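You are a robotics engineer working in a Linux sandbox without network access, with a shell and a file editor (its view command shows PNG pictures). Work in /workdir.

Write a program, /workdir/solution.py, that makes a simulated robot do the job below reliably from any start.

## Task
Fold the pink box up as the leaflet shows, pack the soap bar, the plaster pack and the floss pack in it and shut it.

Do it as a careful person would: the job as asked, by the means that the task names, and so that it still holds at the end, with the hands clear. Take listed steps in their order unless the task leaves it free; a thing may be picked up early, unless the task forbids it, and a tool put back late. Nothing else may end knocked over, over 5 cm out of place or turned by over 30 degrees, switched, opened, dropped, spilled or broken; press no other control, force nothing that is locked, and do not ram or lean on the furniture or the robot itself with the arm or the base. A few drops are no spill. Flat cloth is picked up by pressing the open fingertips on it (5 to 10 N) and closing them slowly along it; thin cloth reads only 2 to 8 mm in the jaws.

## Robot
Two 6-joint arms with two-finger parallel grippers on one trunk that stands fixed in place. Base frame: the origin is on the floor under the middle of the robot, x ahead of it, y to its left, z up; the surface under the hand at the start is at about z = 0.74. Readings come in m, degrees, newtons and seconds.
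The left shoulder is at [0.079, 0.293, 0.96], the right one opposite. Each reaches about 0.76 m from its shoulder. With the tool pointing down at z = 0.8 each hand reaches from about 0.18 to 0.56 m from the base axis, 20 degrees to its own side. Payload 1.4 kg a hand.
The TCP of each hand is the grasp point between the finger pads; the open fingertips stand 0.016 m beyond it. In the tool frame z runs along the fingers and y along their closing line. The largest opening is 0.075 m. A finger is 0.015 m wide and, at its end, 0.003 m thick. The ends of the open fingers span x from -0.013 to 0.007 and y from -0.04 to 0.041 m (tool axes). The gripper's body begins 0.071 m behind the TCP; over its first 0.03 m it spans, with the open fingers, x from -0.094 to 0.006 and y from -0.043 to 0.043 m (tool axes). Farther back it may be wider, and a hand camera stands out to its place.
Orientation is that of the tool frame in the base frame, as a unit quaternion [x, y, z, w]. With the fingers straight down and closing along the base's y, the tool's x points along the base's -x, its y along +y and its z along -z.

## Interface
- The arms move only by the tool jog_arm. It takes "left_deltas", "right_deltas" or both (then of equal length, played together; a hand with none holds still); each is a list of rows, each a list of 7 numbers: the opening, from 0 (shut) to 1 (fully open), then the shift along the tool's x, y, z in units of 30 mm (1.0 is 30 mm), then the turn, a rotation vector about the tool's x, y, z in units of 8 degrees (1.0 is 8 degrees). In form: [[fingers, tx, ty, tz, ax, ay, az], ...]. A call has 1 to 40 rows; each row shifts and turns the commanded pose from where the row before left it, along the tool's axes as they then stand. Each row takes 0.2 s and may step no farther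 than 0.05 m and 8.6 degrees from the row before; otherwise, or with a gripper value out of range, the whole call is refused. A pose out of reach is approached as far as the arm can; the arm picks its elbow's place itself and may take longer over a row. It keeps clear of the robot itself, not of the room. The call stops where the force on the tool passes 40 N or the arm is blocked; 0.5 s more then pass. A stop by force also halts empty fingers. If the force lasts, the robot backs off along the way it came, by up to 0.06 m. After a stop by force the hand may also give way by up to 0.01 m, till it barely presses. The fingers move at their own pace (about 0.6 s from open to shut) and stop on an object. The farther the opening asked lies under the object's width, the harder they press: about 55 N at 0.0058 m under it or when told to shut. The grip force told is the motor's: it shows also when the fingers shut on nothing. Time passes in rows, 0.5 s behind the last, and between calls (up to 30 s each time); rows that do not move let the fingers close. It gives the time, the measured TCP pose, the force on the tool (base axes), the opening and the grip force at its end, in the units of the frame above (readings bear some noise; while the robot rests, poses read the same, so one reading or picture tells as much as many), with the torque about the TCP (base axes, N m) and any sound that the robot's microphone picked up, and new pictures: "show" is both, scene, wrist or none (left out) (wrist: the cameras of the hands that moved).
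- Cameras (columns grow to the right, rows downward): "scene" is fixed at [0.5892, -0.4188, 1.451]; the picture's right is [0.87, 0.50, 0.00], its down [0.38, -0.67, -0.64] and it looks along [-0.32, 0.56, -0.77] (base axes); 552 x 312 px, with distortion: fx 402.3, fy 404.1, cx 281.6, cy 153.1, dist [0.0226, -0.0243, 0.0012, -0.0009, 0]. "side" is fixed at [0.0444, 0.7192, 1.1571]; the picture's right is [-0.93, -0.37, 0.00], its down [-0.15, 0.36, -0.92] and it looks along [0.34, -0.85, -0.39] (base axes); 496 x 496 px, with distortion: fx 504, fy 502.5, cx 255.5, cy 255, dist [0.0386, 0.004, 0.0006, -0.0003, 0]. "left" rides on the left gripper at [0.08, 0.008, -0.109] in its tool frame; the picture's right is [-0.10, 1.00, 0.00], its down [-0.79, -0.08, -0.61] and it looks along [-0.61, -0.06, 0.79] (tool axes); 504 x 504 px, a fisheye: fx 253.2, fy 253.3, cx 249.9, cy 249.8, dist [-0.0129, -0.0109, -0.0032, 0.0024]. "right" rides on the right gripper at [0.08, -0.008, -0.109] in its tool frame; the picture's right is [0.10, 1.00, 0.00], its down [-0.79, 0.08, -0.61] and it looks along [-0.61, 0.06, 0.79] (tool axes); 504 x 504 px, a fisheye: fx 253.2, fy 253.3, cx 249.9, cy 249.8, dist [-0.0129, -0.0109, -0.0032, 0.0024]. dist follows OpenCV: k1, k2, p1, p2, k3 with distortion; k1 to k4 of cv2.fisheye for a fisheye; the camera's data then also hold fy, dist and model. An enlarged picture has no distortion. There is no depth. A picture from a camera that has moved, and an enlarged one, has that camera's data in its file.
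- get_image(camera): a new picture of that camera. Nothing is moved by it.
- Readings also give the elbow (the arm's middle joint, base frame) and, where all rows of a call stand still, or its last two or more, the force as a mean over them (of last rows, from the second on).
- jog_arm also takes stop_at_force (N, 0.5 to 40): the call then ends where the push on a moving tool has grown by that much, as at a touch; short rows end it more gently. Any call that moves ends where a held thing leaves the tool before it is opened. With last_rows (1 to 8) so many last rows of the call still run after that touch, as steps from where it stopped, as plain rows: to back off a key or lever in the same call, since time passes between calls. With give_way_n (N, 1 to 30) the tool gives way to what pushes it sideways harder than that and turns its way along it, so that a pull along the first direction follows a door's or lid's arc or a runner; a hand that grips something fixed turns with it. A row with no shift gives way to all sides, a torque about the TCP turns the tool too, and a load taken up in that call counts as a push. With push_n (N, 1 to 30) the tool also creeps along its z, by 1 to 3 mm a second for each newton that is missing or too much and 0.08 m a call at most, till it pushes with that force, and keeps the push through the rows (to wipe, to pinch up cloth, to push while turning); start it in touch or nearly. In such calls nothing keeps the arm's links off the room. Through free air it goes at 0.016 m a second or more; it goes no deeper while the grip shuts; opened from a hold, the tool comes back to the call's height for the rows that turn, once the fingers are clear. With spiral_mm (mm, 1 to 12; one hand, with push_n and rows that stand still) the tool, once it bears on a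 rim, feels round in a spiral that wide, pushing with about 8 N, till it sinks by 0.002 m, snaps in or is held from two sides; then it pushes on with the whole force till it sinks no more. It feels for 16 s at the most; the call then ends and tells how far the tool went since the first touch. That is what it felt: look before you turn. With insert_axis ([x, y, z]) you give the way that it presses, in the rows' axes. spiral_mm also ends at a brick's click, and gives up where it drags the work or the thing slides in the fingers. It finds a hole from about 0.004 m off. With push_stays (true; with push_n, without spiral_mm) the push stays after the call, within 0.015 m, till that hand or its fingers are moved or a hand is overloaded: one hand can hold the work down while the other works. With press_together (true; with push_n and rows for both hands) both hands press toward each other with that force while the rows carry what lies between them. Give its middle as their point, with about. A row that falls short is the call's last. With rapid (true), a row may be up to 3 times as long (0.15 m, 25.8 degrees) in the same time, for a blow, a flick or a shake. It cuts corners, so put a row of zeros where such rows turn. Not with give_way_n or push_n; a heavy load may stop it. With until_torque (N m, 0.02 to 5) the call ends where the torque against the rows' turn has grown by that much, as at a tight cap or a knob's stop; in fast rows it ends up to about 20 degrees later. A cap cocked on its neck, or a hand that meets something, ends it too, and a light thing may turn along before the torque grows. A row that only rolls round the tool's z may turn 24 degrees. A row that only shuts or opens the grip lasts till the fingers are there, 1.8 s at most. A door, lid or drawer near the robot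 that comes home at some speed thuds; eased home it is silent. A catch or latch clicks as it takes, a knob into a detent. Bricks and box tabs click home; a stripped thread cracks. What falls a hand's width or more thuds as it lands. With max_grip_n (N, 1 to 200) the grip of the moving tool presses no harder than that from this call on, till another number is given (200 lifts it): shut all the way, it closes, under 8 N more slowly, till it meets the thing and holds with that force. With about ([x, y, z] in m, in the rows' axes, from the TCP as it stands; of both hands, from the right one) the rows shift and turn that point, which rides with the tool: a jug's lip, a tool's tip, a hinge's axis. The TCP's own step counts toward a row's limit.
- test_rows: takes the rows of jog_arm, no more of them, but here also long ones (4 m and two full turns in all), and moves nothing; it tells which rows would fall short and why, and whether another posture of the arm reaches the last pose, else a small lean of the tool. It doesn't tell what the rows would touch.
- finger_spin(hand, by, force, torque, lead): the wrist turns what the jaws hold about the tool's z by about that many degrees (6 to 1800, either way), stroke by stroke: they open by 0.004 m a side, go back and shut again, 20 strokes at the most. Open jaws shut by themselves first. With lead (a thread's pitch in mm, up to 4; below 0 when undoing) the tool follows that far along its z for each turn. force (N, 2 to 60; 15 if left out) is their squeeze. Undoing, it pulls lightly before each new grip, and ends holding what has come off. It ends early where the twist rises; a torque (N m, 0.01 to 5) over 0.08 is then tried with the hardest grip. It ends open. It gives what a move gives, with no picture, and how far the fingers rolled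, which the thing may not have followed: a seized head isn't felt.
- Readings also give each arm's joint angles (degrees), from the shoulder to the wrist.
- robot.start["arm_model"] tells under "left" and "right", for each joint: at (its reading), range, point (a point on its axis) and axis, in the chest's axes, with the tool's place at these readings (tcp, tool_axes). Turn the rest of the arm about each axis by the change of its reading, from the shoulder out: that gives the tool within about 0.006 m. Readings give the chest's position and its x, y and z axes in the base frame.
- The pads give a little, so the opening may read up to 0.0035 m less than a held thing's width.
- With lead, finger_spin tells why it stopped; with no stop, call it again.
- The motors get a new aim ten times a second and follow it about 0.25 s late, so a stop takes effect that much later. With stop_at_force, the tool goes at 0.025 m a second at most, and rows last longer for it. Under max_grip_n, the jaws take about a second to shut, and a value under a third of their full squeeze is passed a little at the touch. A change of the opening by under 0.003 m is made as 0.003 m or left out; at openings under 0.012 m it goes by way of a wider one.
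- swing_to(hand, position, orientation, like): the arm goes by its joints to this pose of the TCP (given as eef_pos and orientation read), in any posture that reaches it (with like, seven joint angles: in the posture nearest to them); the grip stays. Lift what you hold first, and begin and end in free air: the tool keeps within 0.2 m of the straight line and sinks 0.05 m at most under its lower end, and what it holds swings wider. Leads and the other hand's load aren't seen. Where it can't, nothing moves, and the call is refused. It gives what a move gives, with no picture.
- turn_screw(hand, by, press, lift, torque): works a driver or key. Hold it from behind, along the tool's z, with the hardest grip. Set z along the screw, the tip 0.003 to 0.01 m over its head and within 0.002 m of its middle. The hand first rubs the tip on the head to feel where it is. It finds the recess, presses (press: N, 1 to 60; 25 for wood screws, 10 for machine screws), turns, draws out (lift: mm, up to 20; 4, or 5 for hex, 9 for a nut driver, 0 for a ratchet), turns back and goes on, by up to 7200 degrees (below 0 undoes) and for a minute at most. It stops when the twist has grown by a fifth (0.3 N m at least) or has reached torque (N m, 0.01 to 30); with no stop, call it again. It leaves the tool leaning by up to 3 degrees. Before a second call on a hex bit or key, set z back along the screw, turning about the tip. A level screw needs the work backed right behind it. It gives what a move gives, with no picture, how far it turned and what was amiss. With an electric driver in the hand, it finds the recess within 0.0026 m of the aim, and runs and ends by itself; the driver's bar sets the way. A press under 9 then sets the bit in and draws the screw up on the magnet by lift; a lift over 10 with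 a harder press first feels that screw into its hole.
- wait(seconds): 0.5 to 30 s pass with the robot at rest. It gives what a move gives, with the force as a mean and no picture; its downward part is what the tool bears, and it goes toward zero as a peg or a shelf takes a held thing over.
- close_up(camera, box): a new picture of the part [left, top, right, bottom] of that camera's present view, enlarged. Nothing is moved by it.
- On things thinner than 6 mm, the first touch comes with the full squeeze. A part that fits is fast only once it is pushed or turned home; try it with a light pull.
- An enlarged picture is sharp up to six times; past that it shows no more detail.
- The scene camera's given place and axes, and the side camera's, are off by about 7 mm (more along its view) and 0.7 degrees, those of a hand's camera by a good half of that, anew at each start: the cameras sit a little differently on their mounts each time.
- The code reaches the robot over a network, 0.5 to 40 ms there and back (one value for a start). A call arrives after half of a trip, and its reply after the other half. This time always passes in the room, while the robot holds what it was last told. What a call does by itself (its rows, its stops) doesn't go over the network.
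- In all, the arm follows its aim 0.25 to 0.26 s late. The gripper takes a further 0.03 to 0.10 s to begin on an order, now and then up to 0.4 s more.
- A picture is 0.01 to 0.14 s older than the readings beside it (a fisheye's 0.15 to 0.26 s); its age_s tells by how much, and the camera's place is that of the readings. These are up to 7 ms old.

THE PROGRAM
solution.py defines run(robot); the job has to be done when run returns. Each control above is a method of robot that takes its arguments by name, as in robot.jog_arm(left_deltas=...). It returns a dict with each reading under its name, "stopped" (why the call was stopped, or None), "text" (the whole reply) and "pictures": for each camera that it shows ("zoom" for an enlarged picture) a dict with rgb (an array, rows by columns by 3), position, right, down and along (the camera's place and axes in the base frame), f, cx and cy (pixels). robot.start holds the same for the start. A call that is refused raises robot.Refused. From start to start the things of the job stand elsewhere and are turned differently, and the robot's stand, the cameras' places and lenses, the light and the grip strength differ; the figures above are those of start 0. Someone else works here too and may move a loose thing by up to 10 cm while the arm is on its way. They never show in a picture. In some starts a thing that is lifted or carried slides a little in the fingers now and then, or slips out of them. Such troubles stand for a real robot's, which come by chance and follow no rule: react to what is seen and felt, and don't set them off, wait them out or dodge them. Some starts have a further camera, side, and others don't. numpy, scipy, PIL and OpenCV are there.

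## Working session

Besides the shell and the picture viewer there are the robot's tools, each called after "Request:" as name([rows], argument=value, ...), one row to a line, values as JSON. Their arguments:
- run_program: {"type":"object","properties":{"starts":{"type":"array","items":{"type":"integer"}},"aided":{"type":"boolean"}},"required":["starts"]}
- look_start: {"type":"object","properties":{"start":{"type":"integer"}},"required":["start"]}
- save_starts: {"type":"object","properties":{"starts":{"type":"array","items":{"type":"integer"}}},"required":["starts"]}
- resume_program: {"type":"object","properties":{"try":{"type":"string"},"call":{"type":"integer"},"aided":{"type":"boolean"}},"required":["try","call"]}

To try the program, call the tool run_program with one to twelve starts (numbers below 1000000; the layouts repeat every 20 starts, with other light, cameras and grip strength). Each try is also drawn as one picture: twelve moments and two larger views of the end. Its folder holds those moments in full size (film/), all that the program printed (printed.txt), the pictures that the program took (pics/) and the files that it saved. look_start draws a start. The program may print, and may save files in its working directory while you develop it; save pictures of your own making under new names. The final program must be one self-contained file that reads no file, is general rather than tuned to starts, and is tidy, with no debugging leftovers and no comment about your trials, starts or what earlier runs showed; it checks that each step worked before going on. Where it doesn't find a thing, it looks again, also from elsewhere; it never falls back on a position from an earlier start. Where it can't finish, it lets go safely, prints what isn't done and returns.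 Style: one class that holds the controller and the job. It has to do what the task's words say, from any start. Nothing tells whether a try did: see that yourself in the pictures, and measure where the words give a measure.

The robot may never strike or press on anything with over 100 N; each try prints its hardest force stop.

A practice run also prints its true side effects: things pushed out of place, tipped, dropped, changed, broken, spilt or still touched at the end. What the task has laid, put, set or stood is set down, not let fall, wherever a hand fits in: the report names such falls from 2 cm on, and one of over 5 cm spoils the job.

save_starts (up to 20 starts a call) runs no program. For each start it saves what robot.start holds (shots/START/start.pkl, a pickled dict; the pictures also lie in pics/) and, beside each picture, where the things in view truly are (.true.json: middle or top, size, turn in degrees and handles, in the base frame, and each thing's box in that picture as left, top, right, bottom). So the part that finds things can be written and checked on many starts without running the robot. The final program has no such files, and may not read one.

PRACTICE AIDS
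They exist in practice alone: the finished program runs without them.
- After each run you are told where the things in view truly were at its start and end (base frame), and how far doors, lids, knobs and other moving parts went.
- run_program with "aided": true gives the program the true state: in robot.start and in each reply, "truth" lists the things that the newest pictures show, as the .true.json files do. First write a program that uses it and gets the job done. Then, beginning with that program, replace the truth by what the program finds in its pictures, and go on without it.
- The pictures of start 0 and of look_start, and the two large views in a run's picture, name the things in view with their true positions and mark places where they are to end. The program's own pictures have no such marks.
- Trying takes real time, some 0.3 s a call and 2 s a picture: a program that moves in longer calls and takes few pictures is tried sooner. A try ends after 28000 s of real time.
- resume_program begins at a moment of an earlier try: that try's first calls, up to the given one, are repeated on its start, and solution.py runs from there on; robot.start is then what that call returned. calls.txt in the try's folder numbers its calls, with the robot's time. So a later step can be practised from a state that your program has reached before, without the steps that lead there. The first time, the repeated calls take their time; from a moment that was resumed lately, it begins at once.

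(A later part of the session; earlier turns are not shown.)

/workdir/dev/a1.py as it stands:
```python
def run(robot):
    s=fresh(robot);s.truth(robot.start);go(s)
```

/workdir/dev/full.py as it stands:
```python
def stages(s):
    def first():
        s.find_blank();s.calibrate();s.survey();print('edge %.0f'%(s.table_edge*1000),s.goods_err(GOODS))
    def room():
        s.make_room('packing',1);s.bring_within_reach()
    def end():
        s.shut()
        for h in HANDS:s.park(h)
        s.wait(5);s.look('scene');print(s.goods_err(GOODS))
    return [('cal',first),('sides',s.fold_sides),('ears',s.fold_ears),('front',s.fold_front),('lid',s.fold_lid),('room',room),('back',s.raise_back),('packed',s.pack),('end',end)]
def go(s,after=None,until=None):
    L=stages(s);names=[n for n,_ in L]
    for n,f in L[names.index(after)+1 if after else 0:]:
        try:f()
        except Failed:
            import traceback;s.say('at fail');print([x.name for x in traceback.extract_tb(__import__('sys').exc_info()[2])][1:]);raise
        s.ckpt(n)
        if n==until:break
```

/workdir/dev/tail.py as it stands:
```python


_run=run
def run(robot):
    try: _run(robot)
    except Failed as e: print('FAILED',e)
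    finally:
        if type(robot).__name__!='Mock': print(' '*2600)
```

```bash
cd /workdir; cat > lg.sh <<'EOF'
#!/bin/bash
# lg.sh RUN [grep -v pattern]
cd /workdir; grep -v '^ *$' runs/$1/printed.txt | sed -E 's/FS(8[89]|9[0-2]) NS(8[89]|9[0-2]) ff(89|9[01]) nf(89|9[01]) //; s/FW(89|90) WT(79|8[0-9]) IW(9[0-9]|10[01]) ?//; s/fb(88|89|9[01]) nb(88|89|9[01]) ?//; s/  +/ /g; s/\[ /[/g' | cut -c1-${W:-200}
EOF
chmod +x lg.sh; ./lg.sh 051_start9 | grep -v "calibrate\|look_down"; cp -r src src_051
```

```text
 look #28 scene find_table_edge: err[1.8 7.2 0. ] 0.9 
edge 252 soap(604 202 82) true(602 194 750 -98 t0) plas(598 71 -90) true(596 64 749 -96 t0) flos(605 -23 0) true(607 -34 749 -93 t0)
 58.8 #38 CKPT cal: box(413 -50 0.0 t0) 
 look #40 right pinch_lift: err[3.1 6.7 0. ] 0.8 hand[0.6 -0.2 1. ]
 look #51 right start_fold: err[3.6 5.9 0. ] 0.9 hand[-0.3 -0.5 -0.2]
 look #56 right overfold: err[3.7 6.1 0. ] 1.0 hand[-0.4 -0.7 0.1]
 look #69 right raise_side: err[1.6 6.5 0. ] 0.7 hand[-0.4 -0.2 -0.2]
 shift to [365. -30. 0.]
 look #79 right make_room: err[1.4 5.9 0. ] 0.7 hand[-0.9 -1.4 -1.2]
130.4 #79 shifted: box(361 -37 -1.0 t0) NS78
 look #82 right pinch_lift: err[2.3 5.4 0. ] 0.6 hand[-0.8 0.7 0.2]
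 look #95 right start_fold: err[3.5 4.3 0. ] 1.2 hand[1. -0. -0.5]
 look #100 right overfold: err[3.3 4.4 0. ] 1.3 hand[-0.1 0.1 1.2]
 look #113 right raise_side: err[4.1 3.5 0. ] 0.6 hand[0.3 -0.3 -0.2]
192.6 #114 CKPT sides: box(357 -37 -2.0 t0) FS78 NS78
 look #128 left fold_ear: err[2. 5.2 0. ] 0.6 fb-10 hand[-0.1 0.3 -0.9]
 look #140 right fold_ear: err[4.1 5.7 0. ] 0.5 ff-8 hand[0.6 -0.3 -0. ]
 look #152 left fold_ear: err[-0. 6. 0.] 0.6 ff-7 nb-8 hand[-1.1 1.5 -0.7]
 look #163 right fold_ear: err[1.8 5.8 0. ] 0.9 ff-7 nf-4 nb-6 hand[-0.9 -0.2 0.1]
280.6 #163 CKPT ears: box(361 -37 -3.0 t0) FS78 NS79 ff95 nf94 fb85 nb91
 look #165 right pinch_lift: err[3.2 5.4 0. ] 1.0 ff-7 nf-4 fb-2 nb-6 hand[-1. -0.2 -0.3]
 look #177 right start_fold: err[3.3 6.3 0. ] 0.1 ff-7 nf-3 fb-2 nb-6 hand[0.6 0.5 -0.1]
 look #179 right pinch_lift: err[3.4 6.4 0. ] 0.1 ff-7 nf-3 fb-2 nb-6 hand[-0. -0.1 0.4]
 look #191 right start_fold: err[3. 4.8 0. ] 0.5 ff-6 nf-2 fb-2 nb-6 WT+4 IW-5 hand[-0.1 -1.1 -0.7]
389.3 #237 roll_front: R[-60.8 -70.9 31.7] w26.5 g6 F[0 -2 -1] box(362 -40 -3.0 t1) FS86 NS87 ff90 nf90 fb85 nb91 FW90 WT29 IW119 stopped in row 2 (right hand): the held thing left the tool; the comma
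392.8 #239 roll_front: R[-59.9 -73.8 25.8] w19.1 g2 F[1 -1 2] box(363 -39 -3.0 t0) FS87 NS87 ff90 nf90 fb85 nb91 FW90 WT40 IW122 stopped in row 2 (right hand): the held thing left the tool; the comman
395.1 #240 roll_front: R[-55.3 -75.5 24.5] w12.6 g10 F[1 0 1] box(365 -35 -2.0 t0) fb85 nb91 FW90 WT49 IW123 stopped in row 6 (right hand): the held thing left the tool; the commanded pose is now the 
401.1 #243 lock_front: L[-87. 42.6 37.7] w2.3 g30 F[0 0 -2] box(361 -33 -1.0 t7) FS87 NS88 ff90 nf90 fb85 nb89 FW90 WT46 IW122 BW-2 stopped in row 7 (left hand): the arm was blocked; the commanded pos
404.3 #246 jaws: R[-56.9 -76. 31.1] w12.6 g13 F[-1 0 0] box(364 -37 -3.0 t0) FS87 NS87 ff90 nf90 fb85 nb89 FW90 WT46 IW124 stopped in row 1 (right hand): the held thing left the tool; the commanded po
408.6 #248 bear: R[-60.8 -78. 24.9] w9.7 g5 F[2 0 27] box(363 -37 -4.0 t0) fb85 nb89 heard: click, click
 look #255 right lock_front: err[1.8 6. 0. ] 1.3 fb-2 nb-6 WT-2 IW+2 hand[0.9 0.1 -1.6]
416.9 #255 CKPT front: box(363 -36 -4.0 t0) fb85 nb89 
 shift to [360. -90. 0.]
 look #270 right make_room: err[2.3 1. 0. ] 0.9 fb-2 nb-11 WT-2 IW+2 hand[0. -0.3 -0.1]
435.9 #270 shifted: box(355 -93 -1.0 t0) fb85 nb89 
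 look #273 left pinch_lift: err[1.4 3.3 0. ] 1.0 fb-2 nb-11 WT-2 IW+2 hand[0.5 -2.4 3.1]
 look #286 left start_fold: err[1. 6.7 0. ] 0.9 fb-2 nb-11 WT-2 IW+2 hand[-0.5 0.1 -0.3]
 look #291 left overfold: err[0.6 7.3 0. ] 1.0 fb-2 nb-11 WT-2 IW+2 hand[0.8 -0.7 1.8]
 look #301 left crease_on_lid: err[-0. 6.8 0. ] 0.9 fb-2 nb-11 WT-2 IW+2 hand[-0.4 0.4 -0.8]
 look #304 left pinch_lift: err[1.7 7.2 0. ] 1.0 fb-2 nb-13 WT-2 IW+2 hand[-0.1 -0.4 1.2]
 look #317 left start_fold: err[1.4 6.2 0. ] 0.7 fb-2 nb-13 WT-2 IW+2 hand[0.5 0.3 0. ]
 look #322 left overfold: err[2.3 6. 0. ] 0.7 fb-2 nb-13 WT-2 IW+2 hand[0.3 -1.5 2. ]
 look #337 left crease_on_lid: err[1.9 5.5 0. ] 0.8 fb-2 nb-13 WT-2 IW+2 fw+9 hand[0.3 0.6 -0.5]
 shift to [380. -90. 0.]
 look #348 right make_room: err[0.2 3.3 0. ] 0.1 FS-1 fb-2 nb-12 WT-2 IW+2 fw+9 hand[-0.7 -0.3 -0.1]
575.4 #348 shifted: box(378 -95 0.0 t0) fb85 nb89 fw93 FL60
 look #351 left pinch_lift: err[1.2 4.6 0. ] 0.2 FS-1 fb-2 nb-12 WT-2 IW+2 fw+4 hand[0.6 -1.7 1. ]
 look #362 left start_fold: err[-0.4 7.3 0. ] 1.0 FS-1 fb-2 nb-12 WT-2 IW+2 fw+2 hand[-2.4 0.6 -1.4]
 look #367 left overfold: err[-0.6 6.9 0. ] 0.8 FS-2 fb-2 nb-12 WT-1 IW+2 fw+2 hand[-1. 0.8 -0.3]
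 look #382 left crease_on_lid: err[-2.1 6.4 0. ] 0.8 FS-2 fb-2 nb-12 WT-1 IW+2 hand[-0.7 0.6 -1. ]
638.1 #383 CKPT lid: box(383 -98 -1.0 t0) fb85 nb89 fw93 nw92 FL60
 shift to [360. -40. 0.]
 look #393 right make_room: err[0.9 3.3 0. ] 0.8 FS-2 fb-2 nb-11 WT-1 IW+2 hand[-0.1 -0.2 0.1]
653.2 #393 shifted: box(358 -47 -1.0 t0) fb85 nb89 fw93 nw92 FL60
 drag floss pack to [590. -53. 0.]
 sight #396 bring_within_reach False sc0.80 flos(608 -23 86) true(607 -34 749 -93 t0)
 drag floss pack to [578. -53. 66.]
 sight #398 bring_within_reach True sc0.84 flos(606 -26 84) true(607 -34 749 -93 t0)
 sight #406 bring_within_reach True sc0.84 flos(586 -47 71) true(582 -59 749 -110 t0)
 drag floss pack to [585.9 -46.8 51. ]
 sight #408 bring_within_reach False sc0.72 flos(601 -37 68) true(582 -59 749 -110 t0)
 drag plaster pack to [568. 71. -70.]
 sight #411 bring_within_reach True sc0.88 plas(595 74 -97) true(596 64 749 -96 t0)
 sight #419 bring_within_reach True sc0.93 plas(576 73 -77) true(572 65 749 -76 t0)
 drag soap bar to [589. 202. 102.]
 sight #421 bring_within_reach True sc0.92 soap(601 204 82) true(602 194 750 -98 t0)
 sight #428 bring_within_reach False sc0.95 soap(597 204 85) true(599 194 750 -95 t0)
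 drag soap bar to [581.8 204.2 105. ]
 sight #430 bring_within_reach True sc0.91 soap(596 206 85) true(599 194 750 -95 t0)
 sight #436 bring_within_reach True sc0.93 soap(587 206 94) true(593 195 750 -89 t0)
719.3 #436 CKPT room: box(358 -47 -1.0 t0) fb85 nb89 fw93 nw92 FL60
 look #459 right raise_back: err[0.9 4.1 0. ] 0.8 FS-2 fb-7 nb-12 WT-1 IW+2 hand[-0. -0.4 -0.3]
776.5 #459 CKPT back: box(358 -47 -1.0 t0) BW41 fw93 nw92 FL60
 drag floss pack to [585.9 -36.8 48. ]
 sight #462 grasp False sc0.94 flos(581 -50 71) true(582 -59 749 -110 t0)
 sight #464 grasp True sc0.93 flos(580 -53 72) true(582 -59 749 -110 t0)
 look #473 right put_in: err[0.2 3.3 0. ] 0.8 FS-2 fb-7 nb-11 WT-1 IW+2 hand[-0.1 0.5 -1.3]
 sight #480 pack_good True sc0.83 flos(402 -70 -0) true(397 -81 752 179 t0)
 sight #483 grasp True sc0.80 plas(574 79 -80) true(572 65 749 -76 t0)
 look #494 left put_in: err[-0.6 6. 0. ] 1.1 FS-2 fb-6 nb-11 WT-2 IW+2 hand[-1.3 1. -1.3]
 sight #502 pack_good True sc0.93 plas(338 -69 2) true(333 -74 752 1 t0)
 sight #504 grasp True sc0.85 soap(594 206 94) true(593 195 750 -89 t0)
 look #513 left put_in: err[-0.9 6.1 0. ] 1.2 FS-2 fb-6 nb-11 WT-2 IW+2 hand[-0.6 -0.6 -0.5]
 sight #519 pack_good True sc0.92 soap(359 1 -1) true(356 -5 753 -2 t0)
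865.2 #519 CKPT packed: box(359 -51 -1.0 t0) BW41 fw93 nw92 FL60
 look #557 scene end: err[-1.9 4.9 0. ] 1.2 FS-2 fb-6 nb-11 WT-2 IW+1 FL-24 
soap(359 1 -1) true(356 -4 753 -2 t0) plas(338 -69 2) true(334 -74 752 1 t0) flos(402 -70 -0) true(399 -80 752 180 t0)
931.9 #557 CKPT end: box(360 -49 -1.0 t0) BW41 fw93 nw92 FL85
```

View /workdir/runs/051_start9/film.png

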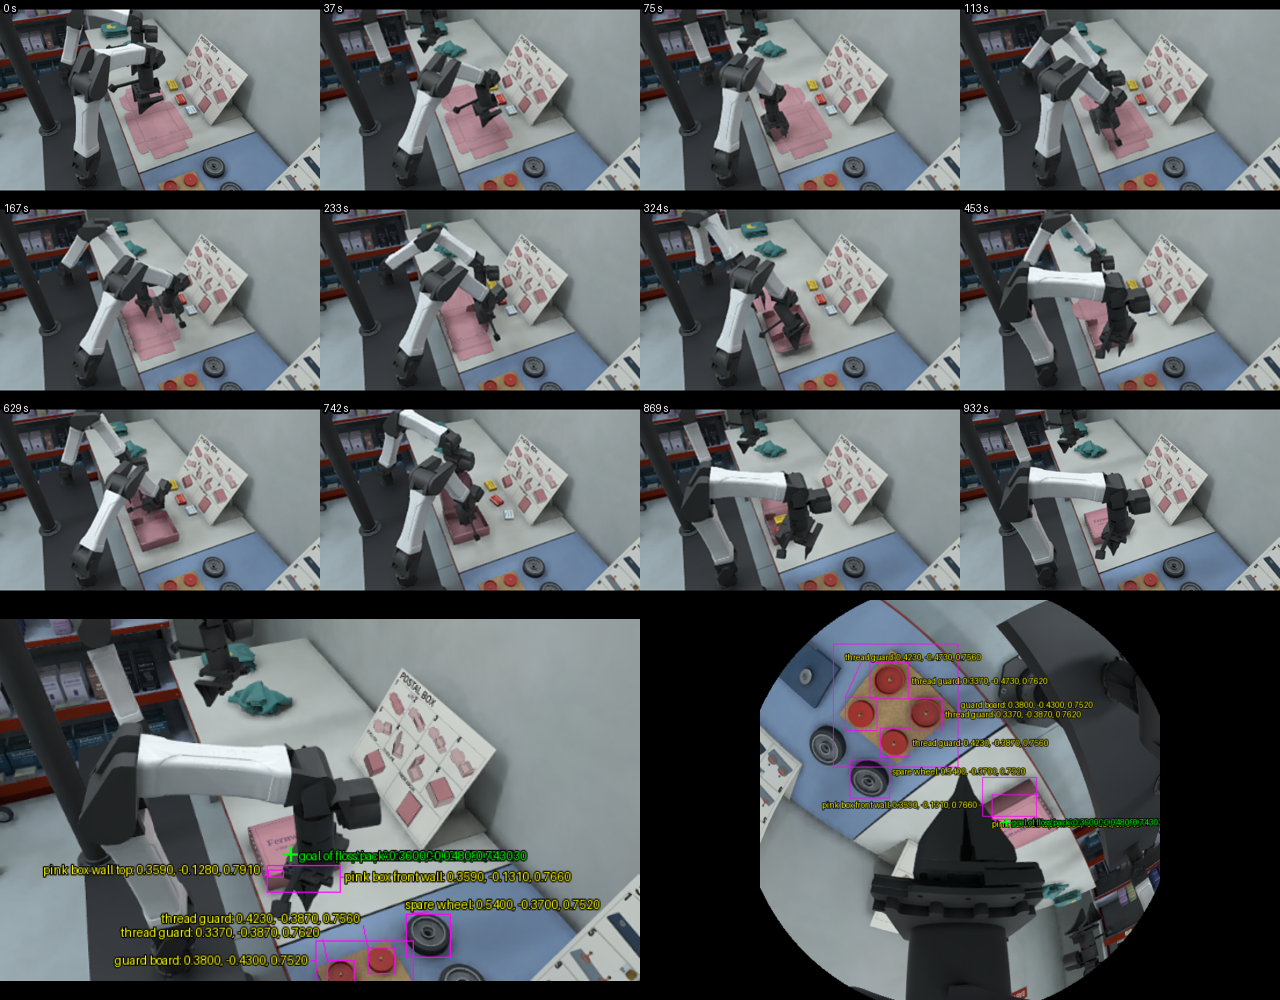

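```bash
cd /workdir && ./lg.sh 051_start3 | grep -v " look #" ; echo; ./lg.sh 051_start4 | grep -v "calibrate\|look_down"; echo; ./lg.sh 051_start5 | grep -v "calibrate\|look_down" | tail -42 | cut -c1-190
```

```text
edge 156 soap(506 151 -88) true(502 144 750 -87 t0) plas(480 -38 -84) true(475 -45 749 -83 t0) flos(436 -149 65) true(430 -157 749 -116 t0)
 57.3 #38 CKPT cal: box(285 48 -9.0 t0) 
 drag floss pack to [498.8 -149. 65. ]
 sight #74 make_room True sc0.92 flos(427 -156 65) true(430 -157 749 -116 t0)
 sight #80 make_room False sc0.85 flos(512 -139 64) true(505 -149 749 -116 t0)
 shift to [350. -30. 2.]
147.4 #91 shifted: box(344 -32 1.0 t0) FS78
205.3 #124 CKPT sides: box(351 -31 3.0 t0) FS78 NS78 nf-1 nb-1
293.6 #174 CKPT ears: box(354 -29 2.0 t0) FS78 NS79 ff94 nf94 
403.1 #249 roll_front: R[-58.7 -69.7 27.1] w26.0 g4 F[0 0 1] box(353 -25 1.0 t1) FS86 NS87 ff90 nf90 FW90 WT29 IW124 stopped in row 1 (right hand): the held thing left the tool; the commanded pose is 
406.4 #251 roll_front: R[-53.1 -74.8 24. ] w14.5 g2 F[-1 2 1] box(356 -22 1.0 t0) FW90 WT50 IW120 stopped in row 2 (right hand): the held thing left the tool; the commanded pose is now the measured on
411.9 #254 lock_front: L[-88. 42.6 39.1] w2.4 g30 F[0 -1 -1] box(353 -18 3.0 t7) fb88 nb87 FW90 WT48 IW119 BW-2 stopped in row 7 (left hand): the arm was blocked; the commanded pose is now the measure
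417.6 #259 bear: R[-55.8 -76.6 34.4] w8.1 g56 F[0 -1 0] box(356 -23 1.0 t1) fb88 nb87 FW91 WT56 IW123 BW-1 stopped in row 2 (right hand): the held thing left the tool; the commanded pose is now the me
444.1 #271 bear: R[-60.2 -76.9 26. ] w9.5 g6 F[-2 0 28] box(355 -21 1.0 t0) fb88 nb87 heard: click, click
452.8 #278 CKPT front: box(354 -20 1.0 t0) fb88 nb87 
 shift to [345. -90. 6.]
470.8 #291 shifted: box(338 -87 5.0 t0) fb88 nb87 
 drag plaster pack to [505.8 -38. -84. ]
 sight #361 make_room True sc0.82 plas(483 -33 -82) true(479 -40 749 -82 t0)
 sight #367 make_room True sc0.95 plas(499 -33 -83) true(491 -42 749 -84 t0)
 shift to [375. -90. 0.]
620.9 #376 shifted: box(369 -94 0.0 t0) fb88 nb87 fw94 FL63
 shift to [375. -90. 0.]
635.7 #386 shifted: box(371 -92 -1.0 t0) fb88 nb87 fw94 FL63
698.5 #421 CKPT lid: box(372 -93 -2.0 t0) fb88 nb87 fw94 nw95 FL63
 shift to [345. -40. 2.]
713.6 #431 shifted: box(342 -46 1.0 t0) fb88 nb87 fw94 nw95 FL63
716.9 #432 CKPT room: box(342 -46 1.0 t0) fb88 nb87 fw94 nw95 FL63
772.0 #454 CKPT back: box(343 -45 1.0 t0) BW41 fw94 nw95 FL62
 sight #457 grasp True sc0.86 plas(497 -36 -83) true(491 -42 749 -84 t0)
 sight #473 pack_good True sc0.95 plas(323 -71 1) true(315 -74 752 -180 t0)
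 sight #475 grasp True sc0.89 flos(506 -149 62) true(505 -149 749 -116 t0)
 sight #490 pack_good False sc0.73 flos(399 -65 12) true(389 -74 752 -177 t0)
820.2 #490 at fail: box(344 -46 1.0 t0) BW41 fw94 nw95 FL62
['pack', 'pack_good', 'grasp', 'handy_place']
FAILED there is no place at which the floss pack could be taken

 look #28 scene find_table_edge: err[0.8 1.1 0. ] -0.1 
edge 300 soap(655 116 -84) true(652 114 750 -86 t0) plas(665 2 -90) true(661 0 749 -90 t0) flos(657 -105 4) true(661 -110 749 -88 t0)
 59.7 #38 CKPT cal: box(481 -8 10.0 t0) 
 look #43 right drag_blank: err[0.7 1.3 0. ] 0.2 hand[3.5 2.1 3.9]
 look #49 right drag_blank: err[1.4 0.3 0. ] -0.3 hand[0.1 -0.2 -0.6]
 look #52 right pinch_lift: err[1.3 -0.3 0. ] -0.2 hand[7.3 5.2 6. ]
117.5 #62 at fail: box(449 -27 5.0 t0) NS11
['fold_sides', 'raise_side', 'start_fold', 'pinch_lift', 'ease', 'move', 'move', 'move_both', 'command_for']
FAILED the right arm cannot reach [0.348, -0.095, 0.823]

 look #40 right pinch_lift: err[-6. 3.2 0. ] 0.6 hand[0.4 0.7 4. ]
 look #52 right start_fold: err[-4.9 3.8 0. ] 1.1 hand[0.6 0.5 -0. ]
 look #54 right pinch_lift: err[-5.5 3.9 0. ] 1.2 hand[1. -0.4 1.6]
 look #66 right start_fold: err[-5.1 3.3 0. ] 1.2 hand[0.6 0.4 -0.4]
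 look #71 right overfold: err[-4.7 3.1 0. ] 1.2 hand[-0.2 0.2 0.1]
 look #84 right raise_side: err[-4. 5. 0.] 1.1 hand[1.2 0.2 0.3]
 shift to [365. -30. 0.]
 look #94 right make_room: err[-10.6 4.5 0. ] 0.1 hand[0.9 -1. -1.8]
156.4 #94 shifted: box(372 -34 -1.0 t0) FS74
 look #97 right pinch_lift: err[-8.6 3.3 0. ] 0.4 hand[-3.2 -2. -0.5]
 look #110 right start_fold: err[-6.9 2.4 0. ] 0.8 hand[-0.1 -0.8 -0.2]
 look #112 right pinch_lift: err[-7.1 2.5 0. ] 0.9 hand[0.2 0.1 0.2]
 look #125 right start_fold: err[-7.3 3.9 0. ] 1.0 hand[-0.3 -0.3 -0.2]
 look #130 right overfold: err[-6.7 3.4 0. ] 1.0 hand[-0.1 -0.6 -0. ]
 look #143 right raise_side: err[-7.5 3.7 0. ] 0.3 hand[-0.3 0.2 -0.2]
242.9 #144 CKPT sides: box(377 -34 0.0 t0) FS74 NS78
 look #157 left fold_ear: err[-6.7 2.8 0. ] 0.3 fb-10 hand[-0.8 -0.1 -0.1]
 look #169 right fold_ear: err[-5.6 3.8 0. ] 0.5 ff-12 fb-2 hand[0.4 0.6 0.3]
 look #182 left fold_ear: err[-7.6 3. 0. ] 1.2 ff-12 nb-7 hand[-0.9 0.6 -0.7]
 look #193 right fold_ear: err[-7.3 4.8 0. ] 1.0 ff-11 nf-6 nb-6 hand[-0.1 0.4 0.8]
332.2 #193 CKPT ears: box(380 -32 0.0 t0) FS74 NS78 ff94 nf95 fb85 nb90
 look #195 right pinch_lift: err[-7. 4.3 0. ] 0.8 ff-11 nf-6 nb-6 hand[0.6 1.1 0.4]
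 look #208 right start_fold: err[-5.9 3.2 0. ] 0.5 ff-11 nf-6 nb-6 hand[-0.1 0.4 -0.4]
 look #210 right pinch_lift: err[-5.5 3.3 0. ] 0.5 ff-11 nf-5 nb-6 hand[0.6 0.3 0.4]
 look #223 right start_fold: err[-5.3 2.5 0. ] 0.2 ff-11 nf-4 nb-5 IW-3 hand[-0.3 0.1 -0.7]
454.7 #277 let_go: L[-91.6 74.2 58.6] w36.3 g0 F[1 0 0] box(372 -32 -3.0 t0) FS83 NS83 ff89 nf89 fb85 nb90 FW87 WT12 IW105 stopped in row 3 (right hand): the force on the tool passed its lim
458.5 #280 bear: R[-105.9 -71.5 75.9] w10.0 g0 F[0 1 3] box(363 -30 -5.0 t0) FS83 NS78 ff88 nf89 fb85 nb90 FW76 WT10 IW87 stopped in row 7 (right hand): the held thing left the tool; the com
467.5 #283 bear: R[-114.6 -78. 82.6] w10.0 g1 F[1 1 6] box(363 -30 -5.0 t0) FS83 NS78 ff97 nf92 fb85 nb90 FW70 WT11 IW89 stopped in row 4 (right hand): the force on the tool passed its limit
473.2 #284 bear: R[-118.3 -89.7 87.2] w10.0 g0 F[-1 2 8] box(360 -34 -6.0 t0) FS83 NS81 ff100 nf91 fb85 nb90 FW63 WT12 IW96 stopped in row 26 (right hand): the force on the tool passed its l
483.9 #288 bear: R[-113.1 -100.6 85. ] w10.0 g0 F[-1 1 8] box(376 -39 -5.0 t0) FS83 NS79 ff100 nf95 fb85 nb90 FW60 WT12 IW97 stopped in row 13 (right hand): the force on the tool passed its 
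489.4 #289 bear: R[-113.9 -93.4 84.9] w10.0 g0 F[-2 1 6] box(384 -43 -4.0 t0) FS83 NS79 ff106 nf97 fb85 nb90 FW69 WT12 IW92 stopped in row 25 (right hand): the force on the tool passed its l
503.7 #296 bear: R[-101.7 -90.3 73.9] w8.1 g0 F[-1 0 5] box(404 -48 0.0 t0) FS83 NS79 ff107 nf97 fb85 nb90 FW72 WT12 IW91 stopped in row 3 (right hand): the force on the tool passed its limi
508.8 #297 bear: R[-104.1 -86.1 74.8] w8.1 g0 F[-2 1 5] box(411 -51 1.0 t0) FS83 NS78 ff105 nf96 fb85 nb90 FW71 WT12 IW91 stopped in row 23 (right hand): the force on the tool passed its lim
518.9 #301 bear: R[-96.8 -84.8 65.6] w8.1 g1 F[-1 1 8] box(426 -54 3.0 t0) FS83 NS78 ff98 nf96 fb85 nb90 FW65 WT12 IW92 stopped in row 13 (right hand): the force on the tool passed its limit
524.0 #302 bear: R[-106.7 -89. 73. ] w8.1 g1 F[0 1 10] box(425 -55 3.0 t0) FS83 NS79 ff96 nf93 fb85 nb90 FW59 WT12 IW96 stopped in row 23 (right hand): the force on the tool passed its limit
537.8 #309 bear: R[-98.8 -94.3 67.3] w8.5 g0 F[0 0 7] box(439 -62 5.0 t0) FS83 NS79 ff99 nf95 fb85 nb90 FW59 WT12 IW97 stopped in row 4 (right hand): the force on the tool passed its limit a
542.8 #310 bear: R[-109.9 -92.4 76. ] w8.5 g0 F[-2 1 10] box(440 -61 5.0 t0) FS83 NS79 ff98 nf96 fb85 nb90 FW60 WT12 IW95 stopped in row 23 (right hand): the force on the tool passed its lim
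553.3 #314 bear: R[-106.5 -87. 70.9] w8.1 g0 F[-2 0 8] box(453 -64 8.0 t0) FS83 NS79 ff98 nf97 fb85 nb90 FW68 WT12 IW93 stopped in row 14 (right hand): the force on the tool passed its limit
558.5 #315 bear: R[-106.4 -76.6 64.9] w8.1 g0 F[-1 0 0] box(457 -69 9.0 t0) FS83 NS79 ff98 nf97 fb85 nb90 FW52 WT8 IW66 stopped in row 24 (right hand): the force on the tool passed its limit
661.5 #365 at fail: box(513 -68 16.0 t7) FS83 NS40 ff94 nf91 fb85 nb90 FW51 WT7 IW64 nw2
['fold_front', 'lock_front']
FAILED the inner wall's tabs do not click into the base
```

```bash
cd /workdir; ls; wc -l src/*.py dev/full.py dev/harness.py dev/a1.py 2>/dev/null; cat mk.sh
```

```text
cal1.pkl
cal1.py
cal2.py
dev
geo0.py
handfit.py
l2.sh
last.sh
lg.sh
mk.sh
mk20.sh
mock.py
mont.py
near.sh
pics
rect.py
runs
shots
showtrue.py
solution.py
src
src_049
src_051
src_old
start0
tips.py
tips2.py
tri.py
  366 src/00_head.py
  285 src/10_arm.py
  163 src/20_see.py
  209 src/25_find.py
  299 src/30_fold.py
  130 src/40_lid.py
  115 src/45_pack.py
   18 dev/full.py
   99 dev/harness.py
    2 dev/a1.py
 1686 total
#!/bin/bash
cd /workdir
if [ -n "$1" ]; then cat src/*.py dev/harness.py "$@" dev/tail.py > solution.py; else cat src/*.py > solution.py; fi
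python3 -c "import solution"
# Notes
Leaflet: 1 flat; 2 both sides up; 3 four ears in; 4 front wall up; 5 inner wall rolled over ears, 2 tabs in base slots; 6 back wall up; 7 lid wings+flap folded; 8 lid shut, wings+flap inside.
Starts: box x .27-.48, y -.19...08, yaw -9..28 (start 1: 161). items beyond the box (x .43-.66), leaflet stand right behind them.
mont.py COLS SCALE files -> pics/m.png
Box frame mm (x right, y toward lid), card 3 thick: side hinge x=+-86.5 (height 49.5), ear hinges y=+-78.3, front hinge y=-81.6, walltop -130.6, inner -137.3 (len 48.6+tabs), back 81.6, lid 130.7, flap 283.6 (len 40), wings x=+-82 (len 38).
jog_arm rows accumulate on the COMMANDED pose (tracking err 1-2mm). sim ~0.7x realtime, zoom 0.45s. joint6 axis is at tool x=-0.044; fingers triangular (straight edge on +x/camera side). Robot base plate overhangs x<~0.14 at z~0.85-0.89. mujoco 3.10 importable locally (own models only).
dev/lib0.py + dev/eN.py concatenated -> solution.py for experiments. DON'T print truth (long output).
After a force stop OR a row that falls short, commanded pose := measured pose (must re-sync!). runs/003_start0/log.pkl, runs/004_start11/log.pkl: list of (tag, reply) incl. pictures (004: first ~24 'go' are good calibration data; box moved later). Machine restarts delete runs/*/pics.
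```

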